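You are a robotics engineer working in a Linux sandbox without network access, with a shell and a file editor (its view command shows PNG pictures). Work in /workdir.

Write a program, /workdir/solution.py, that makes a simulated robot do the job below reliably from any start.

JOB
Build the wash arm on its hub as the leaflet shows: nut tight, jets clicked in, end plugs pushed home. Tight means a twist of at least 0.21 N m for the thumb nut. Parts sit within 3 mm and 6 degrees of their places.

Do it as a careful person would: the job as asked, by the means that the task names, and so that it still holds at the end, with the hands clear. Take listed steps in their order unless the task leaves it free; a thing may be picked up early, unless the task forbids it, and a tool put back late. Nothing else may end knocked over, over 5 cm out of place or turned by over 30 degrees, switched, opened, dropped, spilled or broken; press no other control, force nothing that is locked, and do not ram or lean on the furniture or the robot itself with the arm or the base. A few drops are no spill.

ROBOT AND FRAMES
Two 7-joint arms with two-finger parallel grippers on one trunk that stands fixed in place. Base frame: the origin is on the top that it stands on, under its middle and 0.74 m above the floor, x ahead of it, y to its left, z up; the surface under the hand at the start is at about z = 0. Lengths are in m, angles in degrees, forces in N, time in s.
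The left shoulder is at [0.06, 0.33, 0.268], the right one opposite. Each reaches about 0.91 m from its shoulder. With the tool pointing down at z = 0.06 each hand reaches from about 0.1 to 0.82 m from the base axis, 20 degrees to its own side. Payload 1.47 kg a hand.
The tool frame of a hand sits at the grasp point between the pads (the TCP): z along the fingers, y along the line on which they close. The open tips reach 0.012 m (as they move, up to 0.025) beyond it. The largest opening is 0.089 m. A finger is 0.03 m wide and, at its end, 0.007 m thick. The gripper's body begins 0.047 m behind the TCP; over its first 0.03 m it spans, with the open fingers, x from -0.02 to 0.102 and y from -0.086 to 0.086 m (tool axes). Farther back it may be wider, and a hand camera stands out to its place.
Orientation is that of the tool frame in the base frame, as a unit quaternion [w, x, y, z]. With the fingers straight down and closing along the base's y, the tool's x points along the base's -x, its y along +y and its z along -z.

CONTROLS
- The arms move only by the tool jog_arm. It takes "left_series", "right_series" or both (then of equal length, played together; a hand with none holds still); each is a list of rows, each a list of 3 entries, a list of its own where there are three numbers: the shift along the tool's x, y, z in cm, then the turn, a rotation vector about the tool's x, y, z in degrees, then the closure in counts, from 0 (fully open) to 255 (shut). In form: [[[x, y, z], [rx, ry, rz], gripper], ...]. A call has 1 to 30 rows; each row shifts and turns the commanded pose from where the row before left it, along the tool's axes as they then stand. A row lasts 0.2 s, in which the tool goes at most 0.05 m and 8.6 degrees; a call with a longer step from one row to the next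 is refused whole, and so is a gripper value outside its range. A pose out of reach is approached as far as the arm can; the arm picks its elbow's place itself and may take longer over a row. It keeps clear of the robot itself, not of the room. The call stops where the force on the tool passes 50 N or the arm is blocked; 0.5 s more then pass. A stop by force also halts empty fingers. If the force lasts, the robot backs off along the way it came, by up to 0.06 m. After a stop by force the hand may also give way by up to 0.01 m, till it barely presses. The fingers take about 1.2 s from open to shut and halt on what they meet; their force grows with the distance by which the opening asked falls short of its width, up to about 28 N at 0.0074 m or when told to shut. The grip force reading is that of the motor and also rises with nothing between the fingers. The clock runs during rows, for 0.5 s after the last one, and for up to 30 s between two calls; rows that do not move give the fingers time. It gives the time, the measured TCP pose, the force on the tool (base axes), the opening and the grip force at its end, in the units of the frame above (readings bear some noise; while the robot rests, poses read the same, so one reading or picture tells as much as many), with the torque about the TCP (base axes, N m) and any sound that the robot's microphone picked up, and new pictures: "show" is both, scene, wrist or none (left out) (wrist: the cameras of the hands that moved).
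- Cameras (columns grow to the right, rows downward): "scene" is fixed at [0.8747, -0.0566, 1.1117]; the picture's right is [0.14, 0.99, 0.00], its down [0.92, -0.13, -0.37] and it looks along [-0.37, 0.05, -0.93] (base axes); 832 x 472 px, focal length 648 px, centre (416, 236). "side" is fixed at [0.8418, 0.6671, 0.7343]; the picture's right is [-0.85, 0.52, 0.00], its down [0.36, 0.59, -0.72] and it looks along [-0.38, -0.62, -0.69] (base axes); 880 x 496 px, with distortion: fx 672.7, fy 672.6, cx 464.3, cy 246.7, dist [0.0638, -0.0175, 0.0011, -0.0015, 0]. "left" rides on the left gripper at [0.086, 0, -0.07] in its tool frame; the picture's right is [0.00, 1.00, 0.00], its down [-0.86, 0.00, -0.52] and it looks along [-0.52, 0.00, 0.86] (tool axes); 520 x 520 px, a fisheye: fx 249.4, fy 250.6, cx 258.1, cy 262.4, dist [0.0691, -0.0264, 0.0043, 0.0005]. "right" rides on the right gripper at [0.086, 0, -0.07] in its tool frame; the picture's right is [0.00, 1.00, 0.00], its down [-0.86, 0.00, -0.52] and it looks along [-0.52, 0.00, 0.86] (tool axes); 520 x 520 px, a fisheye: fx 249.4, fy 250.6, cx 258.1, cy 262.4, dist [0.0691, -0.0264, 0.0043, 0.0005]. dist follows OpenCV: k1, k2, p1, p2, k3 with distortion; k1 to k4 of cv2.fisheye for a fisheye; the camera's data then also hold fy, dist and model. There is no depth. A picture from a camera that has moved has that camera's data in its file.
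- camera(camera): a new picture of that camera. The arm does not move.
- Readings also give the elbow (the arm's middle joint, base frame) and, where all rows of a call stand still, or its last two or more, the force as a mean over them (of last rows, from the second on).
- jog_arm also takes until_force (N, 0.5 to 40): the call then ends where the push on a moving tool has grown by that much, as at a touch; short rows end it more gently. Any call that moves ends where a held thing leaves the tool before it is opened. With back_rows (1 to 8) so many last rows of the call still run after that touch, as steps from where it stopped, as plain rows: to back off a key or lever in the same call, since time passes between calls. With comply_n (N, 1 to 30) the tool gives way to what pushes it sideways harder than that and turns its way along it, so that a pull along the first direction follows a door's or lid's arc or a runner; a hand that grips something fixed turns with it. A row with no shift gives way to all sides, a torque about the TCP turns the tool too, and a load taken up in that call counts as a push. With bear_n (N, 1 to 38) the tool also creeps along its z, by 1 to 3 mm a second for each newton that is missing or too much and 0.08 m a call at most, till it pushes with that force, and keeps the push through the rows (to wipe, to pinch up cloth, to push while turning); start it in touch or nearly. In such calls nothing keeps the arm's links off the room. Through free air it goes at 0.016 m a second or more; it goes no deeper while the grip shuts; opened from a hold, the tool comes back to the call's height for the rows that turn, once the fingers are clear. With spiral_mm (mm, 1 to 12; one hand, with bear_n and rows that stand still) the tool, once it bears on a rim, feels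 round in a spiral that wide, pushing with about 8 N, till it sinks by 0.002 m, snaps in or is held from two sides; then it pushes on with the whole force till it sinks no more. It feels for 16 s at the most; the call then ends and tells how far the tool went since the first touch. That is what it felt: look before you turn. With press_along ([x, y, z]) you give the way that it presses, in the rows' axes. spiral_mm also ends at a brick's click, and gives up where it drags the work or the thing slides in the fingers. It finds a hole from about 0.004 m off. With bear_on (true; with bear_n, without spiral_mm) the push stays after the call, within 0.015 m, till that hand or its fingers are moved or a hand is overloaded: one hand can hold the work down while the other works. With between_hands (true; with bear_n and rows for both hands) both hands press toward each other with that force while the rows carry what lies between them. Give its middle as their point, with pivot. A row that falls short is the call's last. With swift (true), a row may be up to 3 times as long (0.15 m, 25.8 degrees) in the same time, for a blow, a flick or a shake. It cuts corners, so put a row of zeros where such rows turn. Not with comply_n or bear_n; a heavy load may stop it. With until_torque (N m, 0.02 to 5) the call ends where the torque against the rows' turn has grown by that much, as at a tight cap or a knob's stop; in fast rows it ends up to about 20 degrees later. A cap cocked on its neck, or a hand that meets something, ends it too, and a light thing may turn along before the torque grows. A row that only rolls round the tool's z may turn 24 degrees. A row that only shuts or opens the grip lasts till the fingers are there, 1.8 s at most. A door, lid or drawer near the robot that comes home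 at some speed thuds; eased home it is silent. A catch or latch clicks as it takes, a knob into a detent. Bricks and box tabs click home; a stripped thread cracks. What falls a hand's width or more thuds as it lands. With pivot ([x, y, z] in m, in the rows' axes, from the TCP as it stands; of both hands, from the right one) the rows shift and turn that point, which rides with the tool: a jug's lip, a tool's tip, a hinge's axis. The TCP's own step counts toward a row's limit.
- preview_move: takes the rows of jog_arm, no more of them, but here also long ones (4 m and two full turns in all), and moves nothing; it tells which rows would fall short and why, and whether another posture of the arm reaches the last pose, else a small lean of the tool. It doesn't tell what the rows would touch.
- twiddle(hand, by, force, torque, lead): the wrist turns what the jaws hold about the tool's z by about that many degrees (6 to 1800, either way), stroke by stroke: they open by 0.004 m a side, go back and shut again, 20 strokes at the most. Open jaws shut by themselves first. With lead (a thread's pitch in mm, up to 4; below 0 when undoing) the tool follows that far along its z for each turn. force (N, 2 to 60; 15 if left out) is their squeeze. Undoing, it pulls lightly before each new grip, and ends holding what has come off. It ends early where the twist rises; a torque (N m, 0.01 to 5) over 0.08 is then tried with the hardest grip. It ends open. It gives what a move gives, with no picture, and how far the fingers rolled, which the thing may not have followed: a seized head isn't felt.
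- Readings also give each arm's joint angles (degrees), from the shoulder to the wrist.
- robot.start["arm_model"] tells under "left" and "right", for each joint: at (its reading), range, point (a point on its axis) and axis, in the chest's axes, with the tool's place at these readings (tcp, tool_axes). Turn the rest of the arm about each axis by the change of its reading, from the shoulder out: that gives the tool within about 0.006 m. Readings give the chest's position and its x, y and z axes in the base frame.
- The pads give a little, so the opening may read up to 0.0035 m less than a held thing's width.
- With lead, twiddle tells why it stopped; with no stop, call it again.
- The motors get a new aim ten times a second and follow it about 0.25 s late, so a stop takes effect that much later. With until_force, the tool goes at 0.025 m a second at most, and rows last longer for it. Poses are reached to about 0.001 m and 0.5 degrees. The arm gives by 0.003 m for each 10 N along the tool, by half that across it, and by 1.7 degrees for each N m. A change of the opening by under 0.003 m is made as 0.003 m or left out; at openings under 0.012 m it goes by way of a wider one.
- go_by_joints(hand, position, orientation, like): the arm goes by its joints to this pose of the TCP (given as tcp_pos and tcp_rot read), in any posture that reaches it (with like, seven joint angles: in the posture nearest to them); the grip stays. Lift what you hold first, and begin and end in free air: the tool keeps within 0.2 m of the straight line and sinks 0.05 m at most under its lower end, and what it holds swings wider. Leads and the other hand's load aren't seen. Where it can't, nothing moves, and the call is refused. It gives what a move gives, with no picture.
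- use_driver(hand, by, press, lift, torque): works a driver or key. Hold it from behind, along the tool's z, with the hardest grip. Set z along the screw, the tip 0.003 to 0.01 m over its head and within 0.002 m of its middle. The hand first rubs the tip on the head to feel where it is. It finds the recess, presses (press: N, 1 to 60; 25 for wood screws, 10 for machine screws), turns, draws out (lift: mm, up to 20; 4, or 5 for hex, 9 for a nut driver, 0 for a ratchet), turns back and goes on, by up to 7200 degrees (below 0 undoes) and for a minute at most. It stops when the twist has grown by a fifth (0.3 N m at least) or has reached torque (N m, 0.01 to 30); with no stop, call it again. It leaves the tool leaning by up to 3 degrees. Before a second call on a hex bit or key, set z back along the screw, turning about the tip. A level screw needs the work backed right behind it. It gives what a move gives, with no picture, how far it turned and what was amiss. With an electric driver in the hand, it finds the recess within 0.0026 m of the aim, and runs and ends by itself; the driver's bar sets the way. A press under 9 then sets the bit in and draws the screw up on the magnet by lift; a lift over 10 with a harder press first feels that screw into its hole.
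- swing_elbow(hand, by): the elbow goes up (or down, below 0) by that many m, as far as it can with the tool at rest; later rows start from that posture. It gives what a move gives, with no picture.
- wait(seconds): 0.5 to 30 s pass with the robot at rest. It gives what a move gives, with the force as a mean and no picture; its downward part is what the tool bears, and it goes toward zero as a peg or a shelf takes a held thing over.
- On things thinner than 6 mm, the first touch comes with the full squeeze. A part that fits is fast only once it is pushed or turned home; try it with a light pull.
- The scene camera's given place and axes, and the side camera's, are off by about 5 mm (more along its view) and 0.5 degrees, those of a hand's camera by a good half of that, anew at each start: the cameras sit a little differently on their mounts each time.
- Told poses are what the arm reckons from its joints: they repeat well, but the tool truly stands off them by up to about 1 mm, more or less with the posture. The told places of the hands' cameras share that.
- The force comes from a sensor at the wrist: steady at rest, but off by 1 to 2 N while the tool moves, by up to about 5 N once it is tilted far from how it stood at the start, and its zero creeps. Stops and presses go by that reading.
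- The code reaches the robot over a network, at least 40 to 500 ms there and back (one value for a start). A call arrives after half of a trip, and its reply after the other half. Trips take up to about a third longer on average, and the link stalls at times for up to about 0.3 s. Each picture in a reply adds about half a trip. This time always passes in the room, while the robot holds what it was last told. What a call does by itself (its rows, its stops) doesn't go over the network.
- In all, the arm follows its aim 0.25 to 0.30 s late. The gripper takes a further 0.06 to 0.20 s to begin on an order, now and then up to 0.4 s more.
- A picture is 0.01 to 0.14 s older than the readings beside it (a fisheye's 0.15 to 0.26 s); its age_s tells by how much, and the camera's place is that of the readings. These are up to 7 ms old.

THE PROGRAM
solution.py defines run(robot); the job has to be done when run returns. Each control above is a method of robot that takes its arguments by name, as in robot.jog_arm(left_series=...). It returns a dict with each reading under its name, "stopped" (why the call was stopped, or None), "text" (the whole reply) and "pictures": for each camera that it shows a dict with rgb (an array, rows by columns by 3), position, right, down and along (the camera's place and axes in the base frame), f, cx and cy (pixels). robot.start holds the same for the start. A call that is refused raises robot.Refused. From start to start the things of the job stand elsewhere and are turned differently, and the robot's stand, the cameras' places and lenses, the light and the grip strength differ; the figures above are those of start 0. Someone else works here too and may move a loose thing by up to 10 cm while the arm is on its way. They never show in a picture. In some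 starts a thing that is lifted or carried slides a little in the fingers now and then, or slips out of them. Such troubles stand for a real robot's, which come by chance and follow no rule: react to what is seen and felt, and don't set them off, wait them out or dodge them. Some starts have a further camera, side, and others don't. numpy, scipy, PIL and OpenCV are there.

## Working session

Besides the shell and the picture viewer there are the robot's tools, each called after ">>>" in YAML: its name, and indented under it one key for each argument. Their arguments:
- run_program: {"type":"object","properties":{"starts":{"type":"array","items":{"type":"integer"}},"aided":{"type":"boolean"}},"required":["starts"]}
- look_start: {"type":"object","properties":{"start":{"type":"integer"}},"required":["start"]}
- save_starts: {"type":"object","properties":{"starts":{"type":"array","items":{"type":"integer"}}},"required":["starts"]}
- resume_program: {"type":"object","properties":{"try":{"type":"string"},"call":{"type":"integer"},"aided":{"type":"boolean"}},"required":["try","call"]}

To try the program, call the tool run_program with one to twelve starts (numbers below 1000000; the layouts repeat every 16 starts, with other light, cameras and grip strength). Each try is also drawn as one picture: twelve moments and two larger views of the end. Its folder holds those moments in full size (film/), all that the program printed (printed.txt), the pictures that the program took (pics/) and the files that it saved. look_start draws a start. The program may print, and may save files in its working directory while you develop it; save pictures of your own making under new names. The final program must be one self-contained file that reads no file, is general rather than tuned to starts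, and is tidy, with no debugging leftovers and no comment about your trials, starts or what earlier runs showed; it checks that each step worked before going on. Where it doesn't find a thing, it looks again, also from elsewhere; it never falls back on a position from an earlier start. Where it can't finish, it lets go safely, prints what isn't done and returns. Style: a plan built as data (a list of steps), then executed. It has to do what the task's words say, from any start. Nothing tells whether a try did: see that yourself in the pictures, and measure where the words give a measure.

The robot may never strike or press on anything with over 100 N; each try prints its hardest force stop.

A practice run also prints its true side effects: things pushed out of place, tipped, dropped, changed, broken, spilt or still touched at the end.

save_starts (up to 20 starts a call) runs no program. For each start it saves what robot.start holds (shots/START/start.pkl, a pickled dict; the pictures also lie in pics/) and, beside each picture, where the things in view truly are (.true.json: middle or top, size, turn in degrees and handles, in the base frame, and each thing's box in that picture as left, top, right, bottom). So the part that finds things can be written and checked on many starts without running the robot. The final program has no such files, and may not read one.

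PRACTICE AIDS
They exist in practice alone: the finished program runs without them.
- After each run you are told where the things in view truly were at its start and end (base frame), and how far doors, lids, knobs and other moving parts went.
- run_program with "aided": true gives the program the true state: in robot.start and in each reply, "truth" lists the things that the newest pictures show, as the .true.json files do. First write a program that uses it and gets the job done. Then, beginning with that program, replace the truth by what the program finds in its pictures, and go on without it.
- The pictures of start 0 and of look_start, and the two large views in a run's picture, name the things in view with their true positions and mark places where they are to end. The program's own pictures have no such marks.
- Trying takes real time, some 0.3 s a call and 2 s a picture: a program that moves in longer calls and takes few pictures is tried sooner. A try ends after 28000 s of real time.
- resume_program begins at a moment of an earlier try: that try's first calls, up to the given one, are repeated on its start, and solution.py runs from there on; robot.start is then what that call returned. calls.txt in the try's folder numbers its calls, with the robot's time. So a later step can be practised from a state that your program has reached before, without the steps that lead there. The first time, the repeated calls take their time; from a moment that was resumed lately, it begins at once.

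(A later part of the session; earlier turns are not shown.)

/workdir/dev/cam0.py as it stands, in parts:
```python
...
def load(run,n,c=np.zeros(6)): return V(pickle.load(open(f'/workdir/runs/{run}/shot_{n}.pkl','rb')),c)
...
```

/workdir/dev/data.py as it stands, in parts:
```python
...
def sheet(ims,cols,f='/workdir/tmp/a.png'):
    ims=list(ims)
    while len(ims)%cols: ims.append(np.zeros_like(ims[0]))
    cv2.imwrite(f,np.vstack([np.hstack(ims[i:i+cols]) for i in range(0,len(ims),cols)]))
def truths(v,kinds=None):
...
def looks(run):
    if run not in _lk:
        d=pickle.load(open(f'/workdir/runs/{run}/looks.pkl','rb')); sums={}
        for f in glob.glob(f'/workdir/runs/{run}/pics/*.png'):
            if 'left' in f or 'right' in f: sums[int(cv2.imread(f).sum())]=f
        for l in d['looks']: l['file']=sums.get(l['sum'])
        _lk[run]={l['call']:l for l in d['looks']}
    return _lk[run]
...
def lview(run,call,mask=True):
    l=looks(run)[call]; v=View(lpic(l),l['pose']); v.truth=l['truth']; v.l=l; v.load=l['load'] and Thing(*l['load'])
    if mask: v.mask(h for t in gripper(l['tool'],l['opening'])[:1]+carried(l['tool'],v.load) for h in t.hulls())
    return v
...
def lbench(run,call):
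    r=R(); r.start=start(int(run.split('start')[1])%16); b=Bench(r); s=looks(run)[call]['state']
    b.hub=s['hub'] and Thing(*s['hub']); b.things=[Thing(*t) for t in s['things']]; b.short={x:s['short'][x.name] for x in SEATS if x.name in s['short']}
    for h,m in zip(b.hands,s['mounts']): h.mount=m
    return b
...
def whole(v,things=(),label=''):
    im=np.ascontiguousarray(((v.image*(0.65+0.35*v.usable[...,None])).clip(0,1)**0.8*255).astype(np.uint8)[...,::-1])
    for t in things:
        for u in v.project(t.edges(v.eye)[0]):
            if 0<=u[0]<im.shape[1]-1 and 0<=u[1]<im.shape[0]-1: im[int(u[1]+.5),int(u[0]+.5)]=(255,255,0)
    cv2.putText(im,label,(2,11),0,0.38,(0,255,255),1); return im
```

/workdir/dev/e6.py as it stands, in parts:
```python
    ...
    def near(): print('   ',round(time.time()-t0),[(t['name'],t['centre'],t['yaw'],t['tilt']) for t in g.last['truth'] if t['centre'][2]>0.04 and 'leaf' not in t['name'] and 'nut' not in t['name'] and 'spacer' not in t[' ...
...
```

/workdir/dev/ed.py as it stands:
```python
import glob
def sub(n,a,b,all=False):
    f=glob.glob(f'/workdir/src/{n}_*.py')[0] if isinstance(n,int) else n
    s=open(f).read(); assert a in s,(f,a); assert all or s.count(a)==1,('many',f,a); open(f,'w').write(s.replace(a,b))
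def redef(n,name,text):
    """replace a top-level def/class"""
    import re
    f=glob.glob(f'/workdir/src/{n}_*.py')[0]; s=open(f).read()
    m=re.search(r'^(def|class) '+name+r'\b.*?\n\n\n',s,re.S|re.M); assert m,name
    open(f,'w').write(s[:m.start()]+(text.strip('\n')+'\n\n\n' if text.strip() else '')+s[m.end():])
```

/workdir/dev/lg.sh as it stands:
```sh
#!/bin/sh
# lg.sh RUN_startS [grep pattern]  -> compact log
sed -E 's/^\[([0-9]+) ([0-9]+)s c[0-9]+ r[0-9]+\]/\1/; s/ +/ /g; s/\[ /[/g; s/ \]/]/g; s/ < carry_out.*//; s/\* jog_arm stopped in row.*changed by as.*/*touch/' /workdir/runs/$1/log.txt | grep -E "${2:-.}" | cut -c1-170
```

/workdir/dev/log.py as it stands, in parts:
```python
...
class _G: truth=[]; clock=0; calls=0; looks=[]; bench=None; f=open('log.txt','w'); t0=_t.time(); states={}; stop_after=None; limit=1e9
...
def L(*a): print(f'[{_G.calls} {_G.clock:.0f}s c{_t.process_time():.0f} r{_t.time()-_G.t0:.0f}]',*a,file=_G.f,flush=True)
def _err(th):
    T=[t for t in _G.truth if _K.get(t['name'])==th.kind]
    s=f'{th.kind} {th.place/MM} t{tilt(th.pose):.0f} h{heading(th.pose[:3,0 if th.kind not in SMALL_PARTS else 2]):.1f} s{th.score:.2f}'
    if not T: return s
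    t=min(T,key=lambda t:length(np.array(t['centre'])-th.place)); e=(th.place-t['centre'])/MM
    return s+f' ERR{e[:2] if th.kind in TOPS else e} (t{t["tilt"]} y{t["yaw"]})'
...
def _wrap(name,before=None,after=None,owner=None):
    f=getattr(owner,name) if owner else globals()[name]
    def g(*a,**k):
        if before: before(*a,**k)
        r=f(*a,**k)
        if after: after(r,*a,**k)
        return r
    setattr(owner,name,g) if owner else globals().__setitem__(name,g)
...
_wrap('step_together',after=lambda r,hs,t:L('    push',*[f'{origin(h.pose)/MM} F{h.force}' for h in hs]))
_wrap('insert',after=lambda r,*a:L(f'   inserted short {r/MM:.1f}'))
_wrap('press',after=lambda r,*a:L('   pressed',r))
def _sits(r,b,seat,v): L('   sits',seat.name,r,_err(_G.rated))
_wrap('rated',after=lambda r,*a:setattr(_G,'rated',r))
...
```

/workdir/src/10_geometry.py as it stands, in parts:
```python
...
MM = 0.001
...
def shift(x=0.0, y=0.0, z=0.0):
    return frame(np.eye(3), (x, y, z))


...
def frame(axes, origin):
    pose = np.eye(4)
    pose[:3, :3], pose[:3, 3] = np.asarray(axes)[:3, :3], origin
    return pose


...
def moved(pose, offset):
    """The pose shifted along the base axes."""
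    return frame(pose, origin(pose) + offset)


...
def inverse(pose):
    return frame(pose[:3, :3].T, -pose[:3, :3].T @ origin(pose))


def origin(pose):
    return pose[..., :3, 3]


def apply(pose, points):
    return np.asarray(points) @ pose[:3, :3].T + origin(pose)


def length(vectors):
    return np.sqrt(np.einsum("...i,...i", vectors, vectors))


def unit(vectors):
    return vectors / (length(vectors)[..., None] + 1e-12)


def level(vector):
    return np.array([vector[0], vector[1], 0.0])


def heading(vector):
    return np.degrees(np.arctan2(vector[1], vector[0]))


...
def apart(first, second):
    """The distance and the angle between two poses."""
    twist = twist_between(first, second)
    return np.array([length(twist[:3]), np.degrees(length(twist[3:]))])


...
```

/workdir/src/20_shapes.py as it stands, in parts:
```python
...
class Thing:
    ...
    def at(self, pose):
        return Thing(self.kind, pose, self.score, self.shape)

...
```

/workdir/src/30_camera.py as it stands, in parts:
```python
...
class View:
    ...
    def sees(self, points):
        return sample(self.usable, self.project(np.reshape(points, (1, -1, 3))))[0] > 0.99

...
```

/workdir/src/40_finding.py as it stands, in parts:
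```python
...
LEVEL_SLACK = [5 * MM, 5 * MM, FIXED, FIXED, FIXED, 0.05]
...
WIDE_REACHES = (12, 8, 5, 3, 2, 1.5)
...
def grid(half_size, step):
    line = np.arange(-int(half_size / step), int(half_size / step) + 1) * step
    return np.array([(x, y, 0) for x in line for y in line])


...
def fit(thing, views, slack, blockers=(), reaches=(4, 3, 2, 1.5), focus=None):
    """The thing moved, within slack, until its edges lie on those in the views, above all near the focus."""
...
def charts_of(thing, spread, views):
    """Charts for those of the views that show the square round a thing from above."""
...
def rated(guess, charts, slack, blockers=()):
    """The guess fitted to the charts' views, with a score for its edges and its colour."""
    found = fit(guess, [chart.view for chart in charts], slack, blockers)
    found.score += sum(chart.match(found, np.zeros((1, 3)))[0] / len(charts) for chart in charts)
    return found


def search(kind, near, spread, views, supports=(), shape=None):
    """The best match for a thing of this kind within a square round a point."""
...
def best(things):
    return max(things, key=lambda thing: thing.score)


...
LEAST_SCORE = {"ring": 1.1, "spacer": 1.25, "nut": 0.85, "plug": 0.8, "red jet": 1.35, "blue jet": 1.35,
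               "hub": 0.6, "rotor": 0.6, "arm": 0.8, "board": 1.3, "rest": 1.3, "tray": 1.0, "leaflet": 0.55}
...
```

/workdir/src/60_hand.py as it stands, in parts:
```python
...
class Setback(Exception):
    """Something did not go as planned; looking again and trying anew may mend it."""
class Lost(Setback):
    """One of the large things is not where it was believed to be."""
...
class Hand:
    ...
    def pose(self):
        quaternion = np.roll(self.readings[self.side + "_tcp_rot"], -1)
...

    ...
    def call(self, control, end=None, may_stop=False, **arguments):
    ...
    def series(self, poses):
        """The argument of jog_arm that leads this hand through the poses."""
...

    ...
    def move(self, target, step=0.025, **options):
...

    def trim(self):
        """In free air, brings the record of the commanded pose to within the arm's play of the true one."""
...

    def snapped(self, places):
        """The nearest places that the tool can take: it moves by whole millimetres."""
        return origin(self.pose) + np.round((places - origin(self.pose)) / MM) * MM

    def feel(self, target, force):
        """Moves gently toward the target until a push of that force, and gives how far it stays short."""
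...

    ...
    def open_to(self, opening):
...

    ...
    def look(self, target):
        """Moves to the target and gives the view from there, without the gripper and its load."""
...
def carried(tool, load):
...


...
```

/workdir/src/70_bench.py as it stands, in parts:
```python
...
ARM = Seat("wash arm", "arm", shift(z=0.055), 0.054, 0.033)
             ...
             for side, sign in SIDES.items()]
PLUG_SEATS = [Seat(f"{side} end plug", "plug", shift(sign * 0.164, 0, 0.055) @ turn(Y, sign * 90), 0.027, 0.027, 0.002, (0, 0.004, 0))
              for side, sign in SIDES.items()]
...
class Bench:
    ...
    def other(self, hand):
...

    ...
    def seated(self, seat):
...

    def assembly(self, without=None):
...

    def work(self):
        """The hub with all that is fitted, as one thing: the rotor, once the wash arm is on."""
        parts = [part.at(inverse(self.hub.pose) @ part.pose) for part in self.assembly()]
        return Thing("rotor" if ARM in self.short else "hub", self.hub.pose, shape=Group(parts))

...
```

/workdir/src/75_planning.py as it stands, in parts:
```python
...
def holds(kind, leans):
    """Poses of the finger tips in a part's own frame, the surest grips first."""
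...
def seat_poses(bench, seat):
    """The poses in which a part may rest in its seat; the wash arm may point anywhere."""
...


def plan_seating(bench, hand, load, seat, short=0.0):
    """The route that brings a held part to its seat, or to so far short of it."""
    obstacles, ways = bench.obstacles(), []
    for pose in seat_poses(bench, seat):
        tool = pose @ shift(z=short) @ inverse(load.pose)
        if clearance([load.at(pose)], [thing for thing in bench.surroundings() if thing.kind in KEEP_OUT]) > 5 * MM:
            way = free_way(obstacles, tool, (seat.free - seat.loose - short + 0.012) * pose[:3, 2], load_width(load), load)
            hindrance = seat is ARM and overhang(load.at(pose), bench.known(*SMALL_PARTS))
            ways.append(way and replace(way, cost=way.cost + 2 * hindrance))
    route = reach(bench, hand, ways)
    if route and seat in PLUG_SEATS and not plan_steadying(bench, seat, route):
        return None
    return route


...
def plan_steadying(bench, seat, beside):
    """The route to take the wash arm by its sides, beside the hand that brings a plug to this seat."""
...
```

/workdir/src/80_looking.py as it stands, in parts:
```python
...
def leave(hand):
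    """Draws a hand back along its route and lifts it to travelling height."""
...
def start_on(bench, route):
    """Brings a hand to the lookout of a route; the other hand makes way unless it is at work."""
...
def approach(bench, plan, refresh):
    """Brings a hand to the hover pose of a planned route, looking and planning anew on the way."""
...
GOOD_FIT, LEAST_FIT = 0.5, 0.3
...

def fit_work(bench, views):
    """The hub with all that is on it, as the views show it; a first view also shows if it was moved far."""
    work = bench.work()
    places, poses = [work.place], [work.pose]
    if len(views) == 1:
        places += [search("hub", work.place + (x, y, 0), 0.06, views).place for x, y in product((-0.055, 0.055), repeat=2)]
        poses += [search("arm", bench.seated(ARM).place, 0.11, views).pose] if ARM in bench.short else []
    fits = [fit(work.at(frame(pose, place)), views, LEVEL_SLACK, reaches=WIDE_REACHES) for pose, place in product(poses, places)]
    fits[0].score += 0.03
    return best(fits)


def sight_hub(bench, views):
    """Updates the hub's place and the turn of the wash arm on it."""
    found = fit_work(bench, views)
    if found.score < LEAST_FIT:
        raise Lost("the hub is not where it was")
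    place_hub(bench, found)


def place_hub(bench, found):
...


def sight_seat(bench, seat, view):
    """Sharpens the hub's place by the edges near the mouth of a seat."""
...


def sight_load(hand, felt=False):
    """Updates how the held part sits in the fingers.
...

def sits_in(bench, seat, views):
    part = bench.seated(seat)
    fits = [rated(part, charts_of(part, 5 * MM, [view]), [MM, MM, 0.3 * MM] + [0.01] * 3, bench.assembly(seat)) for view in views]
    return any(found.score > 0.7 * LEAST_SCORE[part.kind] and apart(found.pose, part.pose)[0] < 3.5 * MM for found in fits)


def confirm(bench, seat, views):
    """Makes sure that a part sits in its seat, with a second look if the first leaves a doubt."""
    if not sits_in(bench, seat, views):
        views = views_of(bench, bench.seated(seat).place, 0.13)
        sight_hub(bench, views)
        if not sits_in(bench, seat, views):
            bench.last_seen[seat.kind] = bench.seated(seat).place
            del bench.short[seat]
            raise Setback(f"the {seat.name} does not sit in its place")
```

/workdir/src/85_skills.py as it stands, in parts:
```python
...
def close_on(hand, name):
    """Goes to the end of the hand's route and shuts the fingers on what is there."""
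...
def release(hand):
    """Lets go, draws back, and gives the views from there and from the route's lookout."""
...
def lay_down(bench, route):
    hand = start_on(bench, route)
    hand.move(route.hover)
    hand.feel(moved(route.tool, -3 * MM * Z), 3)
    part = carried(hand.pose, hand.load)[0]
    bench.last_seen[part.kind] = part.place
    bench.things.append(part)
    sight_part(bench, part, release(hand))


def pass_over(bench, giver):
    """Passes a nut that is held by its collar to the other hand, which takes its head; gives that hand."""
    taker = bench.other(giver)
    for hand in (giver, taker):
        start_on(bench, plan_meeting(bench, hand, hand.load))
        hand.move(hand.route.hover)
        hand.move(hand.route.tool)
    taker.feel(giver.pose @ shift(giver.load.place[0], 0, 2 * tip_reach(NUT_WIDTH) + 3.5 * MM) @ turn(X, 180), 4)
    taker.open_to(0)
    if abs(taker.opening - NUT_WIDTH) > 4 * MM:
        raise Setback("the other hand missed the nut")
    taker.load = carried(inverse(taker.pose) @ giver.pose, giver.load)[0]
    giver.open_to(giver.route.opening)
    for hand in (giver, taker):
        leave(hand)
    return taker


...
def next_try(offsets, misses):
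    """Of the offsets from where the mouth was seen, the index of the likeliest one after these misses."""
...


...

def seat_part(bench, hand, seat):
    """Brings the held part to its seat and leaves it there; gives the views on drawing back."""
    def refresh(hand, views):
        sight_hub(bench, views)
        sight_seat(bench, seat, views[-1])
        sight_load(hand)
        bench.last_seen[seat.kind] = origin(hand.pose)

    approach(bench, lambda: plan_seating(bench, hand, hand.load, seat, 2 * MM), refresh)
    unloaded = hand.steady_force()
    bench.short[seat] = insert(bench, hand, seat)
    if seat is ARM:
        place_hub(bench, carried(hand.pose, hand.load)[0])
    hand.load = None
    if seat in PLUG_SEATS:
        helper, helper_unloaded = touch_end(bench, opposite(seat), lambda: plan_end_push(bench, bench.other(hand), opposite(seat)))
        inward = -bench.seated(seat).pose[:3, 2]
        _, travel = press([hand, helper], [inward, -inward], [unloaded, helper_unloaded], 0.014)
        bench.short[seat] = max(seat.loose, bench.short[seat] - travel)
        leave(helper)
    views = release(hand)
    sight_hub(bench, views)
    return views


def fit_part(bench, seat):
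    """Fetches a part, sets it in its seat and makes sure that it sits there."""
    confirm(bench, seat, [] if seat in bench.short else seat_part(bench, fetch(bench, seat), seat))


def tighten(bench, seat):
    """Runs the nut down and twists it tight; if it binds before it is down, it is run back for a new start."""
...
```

```bash
cd /workdir && export OMP_NUM_THREADS=1 OPENBLAS_NUM_THREADS=1 && cat > tmp/t.py <<'EOF'
exec(open('/workdir/dev/data.py').read())
for run,cs in (('022_start57',(659,661)),('022_start61',(533,535))):
    cs=[c for c in looks(run) if cs[1]-4<c<=cs[1]]; b=lbench(run,cs[0]); V=[lview(run,c) for c in cs]
    print(cs,heading(b.hub.pose[:3,0]),[t.yaw for t in truths(V[-1],['arm'])],[(round(f.score,2),round(heading(f.pose[:3,0]),1)) for f in (fit_work(b,V),fit_work(b,V[:1]),fit_work(b,V[1:]))])
def plugfit(b,seat,views):
    home=b.hub.pose@seat.pose; out=[]
    for v in views:
        charts=charts_of(b.seated(seat),0.02,[v])
        out+=[rated(Thing('plug',home@shift(z=s)),charts,[MM,MM,.3*MM]+[.01]*3,b.assembly(seat)) for s in np.arange(0,seat.mouth,3*MM)]
    f=best(out); return f,(inverse(home)@f.pose)[:3,3],sorted(o.score for o in out)[len(out)//2]
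for run,lo in (('022_start49',690),('022_start51',600),('022_start57',490),('022_start61',460)):
    n=0
    for c in [c for c in looks(run) if c>lo][::3]:
        b=lbench(run,c); v=lview(run,c)
        for seat in PLUG_SEATS:
            p=b.seated(seat).place
            if not v.sees(p+np.array([[0,0,.01]])).all() or length(v.eye-p)>.3 or unit(v.eye-p)[2]<.5 or n>6: continue
            w=fit_work(b,[v])
            if w.score<.3: continue
            place_hub(b,w); n+=1
            f,d,med=plugfit(b,seat,[v]); T=[t for t in truths(v,['plug']) if length(t.place-p)<.04]; A=truths(v,['arm'])
            print(run[-2:],c,f'd{length(v.eye-p):.2f} s{f.score:.2f}/{med:.2f}',np.round(d/MM,1),[round((length(t.place-A[0].place)-.164)/MM,1) for t in T])
EOF
python3 tmp/t.py
```

```text
[659, 661] -25.876709254647377 [-28.0] [(np.float64(0.14), np.float64(-29.3)), (np.float64(0.16), np.float64(-25.7)), (np.float64(0.38), np.float64(-25.4))]
[533, 535] 83.73160172564238 [83.0] [(np.float64(0.19), np.float64(80.9)), (np.float64(0.22), np.float64(81.9)), (np.float64(0.39), np.float64(83.0))]
49 699 d0.09 s0.94/0.42 [-0.3  0.   9.2] [np.float64(8.6)]
49 719 d0.09 s0.25/0.12 [-0.  -0.1 -0.2] [np.float64(36.4)]
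49 728 d0.09 s0.18/0.14 [-0.  -0.5  5.5] [np.float64(31.9)]
49 737 d0.09 s0.20/0.12 [ 0.  -0.6 18.4] [np.float64(32.8)]
49 746 d0.09 s0.19/0.13 [0.  0.2 0.2] [np.float64(31.1)]
49 755 d0.10 s0.38/0.14 [-0.   0.1 -0.2] [np.float64(35.6)]
49 785 d0.19 s0.97/0.63 [ 0.1  0.1 15.3] [np.float64(16.0)]
51 605 d0.20 s0.31/0.17 [-0.1  0.5  4.7] []
51 617 d0.18 s0.87/0.34 [-0.1 -0.2 24.1] [np.float64(23.5)]
51 633 d0.28 s0.38/0.14 [0.1 0.9 0.5] []
51 657 d0.09 s0.26/0.11 [0.  0.5 0.3] [np.float64(35.9)]
51 689 d0.18 s0.89/0.39 [ 0.1 -0.1 25.6] [np.float64(26.2)]
51 694 d0.23 s0.82/0.35 [ 0.  -0.3 25.3] [np.float64(26.2)]
51 698 d0.18 s0.91/0.39 [ 0.1 -0.1 25.8] [np.float64(26.2)]
57 497 d0.17 s0.92/0.49 [-0.2 -0.   8.1] [np.float64(7.5)]
57 518 d0.08 s0.34/0.10 [-0.  -0.1 -0.2] [np.float64(36.0)]
57 527 d0.08 s0.17/0.10 [-0.   0.1 -0.3] [np.float64(33.9)]
57 536 d0.08 s0.15/0.11 [-0.   0.1 -0.3] [np.float64(33.5)]
57 545 d0.08 s0.18/0.09 [ 0.  -0.2  0.2] [np.float64(35.6)]
57 554 d0.08 s0.15/0.09 [-0.  -0.6 14.7] [np.float64(36.6)]
57 563 d0.08 s0.15/0.11 [0.  0.3 0.3] [np.float64(36.0)]
61 470 d0.23 s1.08/0.63 [-0.1 -0.1 23.4] [np.float64(23.5)]
61 507 d0.09 s0.45/0.11 [ 0.  -0.4  0.3] [np.float64(39.2)]
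61 520 d0.13 s1.08/0.44 [ 0.1  0.4 23.6] [np.float64(23.1)]
```

```bash
cd /workdir && export OMP_NUM_THREADS=1 OPENBLAS_NUM_THREADS=1 && cat > tmp/t.py <<'EOF'
exec(open('/workdir/dev/data.py').read())
ims=[]
for run,c in (('022_start57',659),('022_start57',661),('022_start61',533)):
    b=lbench(run,c); v=lview(run,c); ims.append(whole(v,[fit_work(b,[v])],str(c)))
sheet(ims,3)
EOF
python3 tmp/t.py
```

```text
(no output)
```

View /workdir/tmp/a.png

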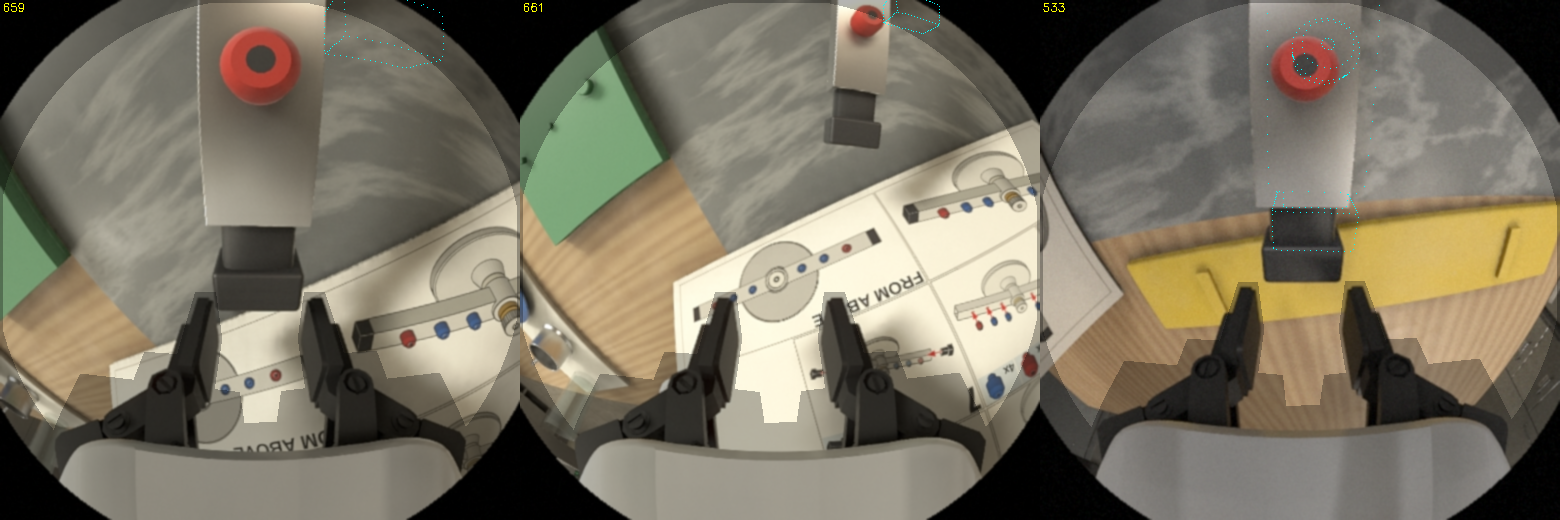

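```bash
cd /workdir && cat > tmp/e.py <<'EOF'
exec(open('/workdir/dev/ed.py').read())
sub(70,"0.027, 0.027, 0.002, (0, 0.004, 0))","0.027, 0.027, 0.002)")
sub(70,'''        """The hub with all that is fitted, as one thing: the rotor, once the wash arm is on."""
        parts = [part.at(inverse(self.hub.pose) @ part.pose) for part in self.assembly()]
''','''        """The hub with all that is fitted but the plugs, as one thing: the rotor, once the wash arm is on."""
        parts = [part.at(inverse(self.hub.pose) @ part.pose) for part in self.assembly() if part.kind != "plug"]
''')
redef(80,'fit_work','''
def fit_work(bench, views):
    """The hub with all that is on it, as the views show it; a single view also shows if it was moved far."""
    work = bench.work()
    places, poses = [work.place], [work.pose]
    if len(views) == 1:
        places += [search("hub", work.place + (x, y, 0), 0.06, views).place for x, y in product((-0.055, 0.055), repeat=2)]
        poses += [search("arm", bench.seated(ARM).place, 0.11, views).pose] if ARM in bench.short else []
    near, *others = (fit(work.at(frame(pose, place)), views, LEVEL_SLACK, reaches=WIDE_REACHES) for pose, place in product(poses, places))
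    near.score += 0.03
    return best([near] + [found for found in others if views[0].sees(found.place + grid(0.06, 0.03)).mean() > 0.3])
''')
sub(80,'''    found = fit_work(bench, views)
    if found.score < LEAST_FIT:
''','''    found = fit_work(bench, views)
    if found.score < LEAST_FIT and len(views) > 1:
        found = fit_work(bench, views[-1:])
    if found.score < LEAST_FIT:
''')
redef(80,'sits_in','''
def sits_in(bench, seat, views):
    """Whether the views show a part in its seat; of a plug they also tell how far it stands out."""
    part, home = bench.seated(seat), bench.hub.pose @ seat.pose
    guesses = [part.at(home @ shift(z=short)) for short in np.arange(0, seat.mouth, 3 * MM)] if seat in PLUG_SEATS else [part]
    fits = []
    for chart, guess in product(charts_of(part, 5 * MM + seat.mouth * (seat in PLUG_SEATS), views), guesses):
        found = rated(guess, [chart], [MM, MM, 0.3 * MM] + [0.01] * 3, bench.assembly(seat))
        fits += [found] * int(found.score > 0.7 * LEAST_SCORE[part.kind] and apart(found.pose, guess.pose)[0] < 3.5 * MM)
    if fits and seat in PLUG_SEATS:
        short = apply(inverse(home), best(fits).place)[2]
        bench.short[seat] = short if short > seat.loose else min(bench.short[seat], seat.loose)
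    return bool(fits)
''')
redef(85,'insert','''
def entry_to(bench, hand, seat):
    """The tool pose at which the held part meets the mouth of its seat."""
    held = hand.pose @ hand.load.pose
    goal = min(seat_poses(bench, seat), key=lambda pose: apart(pose, held)[1])
    return goal @ shift(z=seat.mouth - seat.loose) @ inverse(hand.load.pose)


def lower_in(bench, hand, seat):
    """Lowers the held part into its seat as far as it goes lightly.

    Where it meets the rim, it is lifted and tried close by. At a shallow seat the first try is
    on the rim on purpose, so that sinking in can be told from the play of the parts.
    """
    def probe(reach, force):
        hand.feel(moved(entry, -(rim + reach) * Z), force)
        return seen[2] - hand.pose[2, 3] - rim

    sink, play = seat.mouth - seat.loose, 0.5 * MM + 0.02 * abs(seat.pose[0, 3])
    misses, seen, touch = [], np.zeros(3), None
    for _ in range(18):
        entry = entry_to(bench, hand, seat)
        misses, seen = misses * int(length(level(origin(entry) - seen)) < 1.5 * MM), origin(entry)
        offsets = (hand.snapped(seen + grid(4 * MM, 0.5 * MM)) - seen) * (1, 1, 0)
        on_purpose, rim = (seat.rim, 0.0) if touch is None else (False, seen[2] - touch)
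        misses.append(bench.hub.pose[:3, :3] @ seat.rim if on_purpose else offsets[next_try(offsets, misses)])
        entry = moved(entry, misses[-1])
        hand.move(moved(entry, max(3 * MM, hand.aim[2, 3] - seen[2]) * Z))
        depth = probe(12 * MM, 3) if on_purpose else probe(5 * MM, 8)
        if depth > 2 * MM and not on_purpose:
            depth = probe(sink + 6 * MM, 10)
        if depth > sink + 4 * MM:
            raise Lost(f"the {seat.name} meets nothing at its place")
        if depth > max(sink / 2, sink - 6 * MM) and not on_purpose:
            bench.short[seat] = seat.loose
            return
        touch, surprise = hand.pose[2, 3] if seat.rim else None, rim + depth - play
        sight_seat(bench, seat, hand.look(moved(entry, (5 * MM - min(surprise, 0)) * Z)))
        if MM < abs(surprise) < 10 * MM:
            hand.load.pose = moved(hand.load.pose, surprise * hand.load.pose[:3, 2])
        sight_load(hand, felt=True)
    raise Setback(f"the {seat.name} does not go in")


def feed_in(bench, hand, seat):
    """Feels the held plug into the tube and pushes it on until it holds."""
    for aside, up in ((0, 0), (0, 0), (3, 1), (-3, -1)):
        entry, outward = entry_to(bench, hand, seat), bench.seated(seat).pose[:3, 2]
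        hand.move(moved(entry, (5 * outward + aside * np.cross(Z, outward) + up * Z) * MM))
        hand.call("jog_arm", may_stop=True, bear_n=16, spiral_mm=4, press_along=(-outward @ hand.aim[:3, :3]).tolist(),
                  **hand.series([hand.aim] * 3))
        depth = (origin(entry) - origin(hand.pose)) @ outward
        if depth > 5 * MM:
            bench.short[seat] = max(seat.loose, seat.mouth - depth)
            return
        sight_seat(bench, seat, hand.look(moved(entry, 0.012 * outward)))
        sight_load(hand)
    raise Setback(f"the {seat.name} does not go in")
''')
redef(85,'seat_part','''
def seat_part(bench, hand, seat):
    """Brings the held part to its seat and leaves it there; gives the views on drawing back.

    For a plug the other hand holds the wash arm still meanwhile.
    """
    def plan():
        return plan_seating(bench, hand, hand.load, seat, 2 * MM)

    def refresh(hand, views):
        sight_hub(bench, views)
        sight_seat(bench, seat, views[-1])
        sight_load(hand)
        bench.last_seen[seat.kind] = origin(hand.pose)

    helper = None
    if seat in PLUG_SEATS:
        start_on(bench, plan())
        helper = approach(bench, lambda: plan_steadying(bench, seat, hand.route), lambda hand, views: sight_hub(bench, views))
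        close_on(helper, "wash arm")
    approach(bench, plan, refresh)
    (feed_in if helper else lower_in)(bench, hand, seat)
    if seat is ARM:
        place_hub(bench, carried(hand.pose, hand.load)[0])
    views = release(hand)
    if helper:
        helper.open_to(helper.route.opening)
        leave(helper)
    sight_hub(bench, views)
    return views
''')
sub(75,"    if route and seat in PLUG_SEATS and not plan_steadying(bench, seat, route):","    if route and seat in PLUG_SEATS and not (bench.other(hand).route or plan_steadying(bench, seat, route)):")
sub(80,'''            hand.move(route.hover)
            if any(apart(hand.pose, route.hover) > (3 * MM, 2)):
                raise Setback("the arm fell short of its pose")
''','''            hand.settle(route.hover)
''')
sub(60,'''    def snapped(''','''    def settle(self, target):
        """Moves to a pose in free air, and corrects what the move left over."""
        for _ in range(3):
            self.move(target)
            self.trim()
            if all(apart(self.pose, target) < (1.3 * MM, 0.8)):
                return
        if any(apart(self.pose, target) > (3 * MM, 2)):
            raise Setback("the arm fell short of its pose")

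    def snapped(''')
sub(85,"        hand.move(hand.route.tool)\n","        hand.settle(hand.route.tool)\n")
sub(85,"    hand.move(route.hover)\n","    hand.settle(route.hover)\n")
sub('dev/log.py',"_wrap('insert',after=lambda r,*a:L(f'   inserted short {r/MM:.1f}'))","_wrap('feed_in',after=lambda r,b,h,s:L(f'   inserted short {b.short[s]/MM:.1f}'))")
sub('dev/log.py',"L('   sits',seat.name,r,_err(_G.rated))","L('   sits',seat.name,r,_err(b.seated(seat)),f'{_G.rated.score:.2f} short {b.short[seat]/MM:.1f}')")
EOF
python3 tmp/e.py; grep -n "other(hand).route or" src/75_planning.py; dev/lg.sh 022_start51 | grep -B7 -E "SETBACK (the red jet is not|no hand)" | cut -c1-150; dev/lg.sh 022_start61 | grep -B4 -E "SETBACK (the ring is|it found no way)" | head -16 | cut -c1-150
```

```text
221:    if route and seat in PLUG_SEATS and not (bench.other(hand).route or plan_steadying(bench, seat, route)):
313 feel 10 short 6.3 F[-0.1 0.4 1.2]
313 inserted short 1.0
317 hub rotor [442. -501.8 -0.] t0 h-45.4 s0.47
317 sits middle jet on the second side True blue jet [380.5 -439.7 70.] t0 h-53.1 s0.30 ERR[0.5 -1.7 0.] (t0 y49.0)
317 STEP fit the outer jet on the first side
317 route right [531.6 -330.6 26.6] z[-0. 0. -1.] cam-75 w16 o30 cost1.7 q[6 13 1 115 0 51 82]
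319 part red jet [527.5 -318.4 8.] t90 h-74.9 s1.88 ERR[-0.5 0.6 0.] (t90 y-76.0)
320 SETBACK the red jet is not where it was < sight_part < <lambda> < approach < take < fetch < fit_part
--
401 > seek
401 route right [498.3 -627.6 130.] z[0. -0. -1.] cam45 w75 o89 cost0.4 q[-38 2 -1 118 0 60 -84]
405 route right [420. -621. 130.] z[0. -0. -1.] cam0 w75 o89 cost0.2 q[-44 -1 -4 121 0 60 -48]
408 route right [570. -621. 130.] z[0. -0. -1.] cam0 w75 o89 cost0.1 q[-28 10 1 107 0 62 -28]
411 route right [420. -441. 130.] z[0. -0. -1.] cam0 w75 o89 cost0.3 q[-21 -22 -6 142 -2 60 -25]
414 route right [441.2 -329.7 34.6] z[-0. -0. -1.] cam-80 w16 o30 cost1.4 q[4 -1 4 134 0 47 88]
417 part red jet [435.6 -319.1 8.] t90 h5.8 s1.66 ERR[0.6 0.9 0.] (t90 y94.0)
417 SETBACK no hand can get there < start_on < approach < take < fetch < fit_part
--
557 part plug [349.8 -184.8 28.4] t90 h90.1 s1.16 ERR[-0.2 0.2 -0.6] (t0 y90.0)
559 feel 4 short 0.3 F[-0.1 -0.4 -0.7]
561 took w29.9 (plan 28.5) load [23. 0. 15.7] ax[-100. 0.3 -0.3]
561 route right [580.2 -631.8 70.6] z[-0. -0. -1.] cam137 w29 o43 cost2.8 q[-29 55 2 49 -2 77 -164]
564 hub rotor [440.8 -503.5 0.] t0 h-42.1 s0.41
564 hub rotor [440.8 -503.5 0.] t0 h-42.0 s0.40
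564 load [23. 0. 15.1] ax[-100. -0. -1.3] plug [660.2 -637.3 125.8] t89 h-43.2 s0.36 ERR[0.2 -0.3 -0.2] (t0 y-43.0)
564 SETBACK no hand can get there < start_on < approach < seat_part < fit_part
21 route left [483.7 -181.2 110.] z[-0. 0. -1.] cam-90 w75 o89 cost0.2 q[51 26 0 89 0 65 -39]
24 STEP fit the bearing ring
24 route right [525.8 -224.8 43.8] z[0. -0. -1.] cam40 w36 o50 cost0.9 q[7 5 -3 127 0 48 -36]
31 part ring [524.6 -227.2 22.3] t0 h-58.0 s1.45 ERR[-0.4 -0.2 -0.7] (t0 y176.0)
32 SETBACK the ring is not where it was < sight_part < <lambda> < approach < take < fetch < fit_part
--
451 try 1 [-0.1 -0.1 0.2]
453 feel 6 short 2.1 F[1. -3.1 -1.1]
453 inserted short 23.9
453 route left [336.1 -400.8 66.4] z[0.2 -0.5 -0.8] cam-66 w0 o0 cost1.4 q[79 28 -5 108 -17 9 25]
457 SETBACK it found no way there; nothing moved < call < go_by_joints < go < start_on < approach < touch_end < seat_part < fit_part
459 SETBACK it found no way there; nothing moved < call < go_by_joints < go_by_joints < go < start_on < approach < touch_end < seat_part < fit_part
461 SETBACK it found no way there; nothing moved < call < go_by_joints < go_by_joints < go_by_joints < go < start_on < approach < touch_end < seat_par
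462 SETBACK it found no way there; nothing moved < call < go_by_joints < go_by_joints < go_by_joints < go_by_joints < go < start_on < approach < touch
```

```bash
cd /workdir && wc -l src/*.py && ls . dev tmp
```

```text
16:50 planner dry run OK on all tested layouts (fixed slant sign); Group/work() rotor fit; insert(); Lost
run 018 (8 starts, 55 min): stack+jets+click OK in 0,1,4; TODO plugs, go_by_joints refusals, upper arm blocked (1,7), 'no hand can get there' loops
## ctx5 began 17:46 Dec 31
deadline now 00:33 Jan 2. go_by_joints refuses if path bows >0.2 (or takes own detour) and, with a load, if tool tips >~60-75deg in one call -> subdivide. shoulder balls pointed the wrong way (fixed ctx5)
jet probe depth: miss = .5+.02r, hit = +7mm. single-view attitudes unreliable
## ctx6 began 19:04 Dec 31
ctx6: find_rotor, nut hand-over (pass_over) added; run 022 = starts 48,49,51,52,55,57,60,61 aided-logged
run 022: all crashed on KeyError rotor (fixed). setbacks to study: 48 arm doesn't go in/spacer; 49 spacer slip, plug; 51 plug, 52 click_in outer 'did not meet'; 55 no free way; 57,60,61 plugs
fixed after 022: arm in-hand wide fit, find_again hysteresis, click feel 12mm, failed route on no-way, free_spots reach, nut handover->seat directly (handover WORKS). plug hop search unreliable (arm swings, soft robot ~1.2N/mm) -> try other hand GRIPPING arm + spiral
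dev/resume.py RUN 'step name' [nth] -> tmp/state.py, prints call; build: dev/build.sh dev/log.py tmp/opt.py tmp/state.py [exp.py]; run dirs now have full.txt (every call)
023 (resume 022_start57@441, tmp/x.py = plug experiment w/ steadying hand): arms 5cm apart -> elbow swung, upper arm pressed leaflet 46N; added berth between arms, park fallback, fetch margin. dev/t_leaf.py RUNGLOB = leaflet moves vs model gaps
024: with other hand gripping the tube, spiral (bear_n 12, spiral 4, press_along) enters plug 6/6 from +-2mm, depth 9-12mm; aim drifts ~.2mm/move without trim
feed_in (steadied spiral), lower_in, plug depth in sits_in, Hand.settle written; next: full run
   123 src/10_geometry.py
   179 src/20_shapes.py
   187 src/30_camera.py
   240 src/40_finding.py
    87 src/50_kinematics.py
   173 src/60_hand.py
    95 src/70_bench.py
   417 src/75_planning.py
   343 src/80_looking.py
   323 src/85_skills.py
    65 src/90_plan.py
  2232 total
.:
dev
pics
runs
shots
solution.py
src
start0
tmp

dev:
base0.py
build.sh
cam0.py
data.py
e1.py
e2.py
e3.py
e4.py
e5.py
e6.py
e7.py
ed.py
lg.sh
log.py
mont.py
resume.py
t_arm.py
t_att.py
t_big.py
t_dims.py
t_dims2.py
t_hub.py
t_jet.py
t_leaf.py
t_log.py
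t_plan.py
t_reach.py
t_search.py
t_survey.py
t_tour.py
unpk.py
x1.py
x2.py
x3.py
x4.py
x5.py
xlib.py

tmp:
A.png
a.png
armend.png
armside.png
armtop.png
armtop2.png
b.png
c1.py
c2.py
c3.py
c4.npy
c5.py
e.py
finger.png
finger2.png
finger3.png
hubside.png
hubtop.png
hubtop2.png
l.txt
nut1.png
nut2.png
nut3.png
nut4.png
nut5.png
o1
o1.txt
o2
o2.txt
opt.py
p1.txt
p2.txt
plugside.png
q.py
q2.py
scene0.png
scene1.png
scene2.png
scene3.png
state.py
t.py
t1.py
tab.py
texcal.pkl
truth0.pkl
truth1.pkl
truth10.pkl
truth11.pkl
truth12.pkl
truth13.pkl
truth14.pkl
truth15.pkl
truth2.pkl
truth3.pkl
truth4.pkl
truth5.pkl
truth6.pkl
truth7.pkl
truth8.pkl
truth9.pkl
v.py
var.py
world0.pkl
world1.pkl
world10.pkl
world11.pkl
world12.pkl
world13.pkl
world14.pkl
world15.pkl
world2.pkl
world3.pkl
world4.pkl
world5.pkl
world6.pkl
world7.pkl
world8.pkl
world9.pkl
x.py
```

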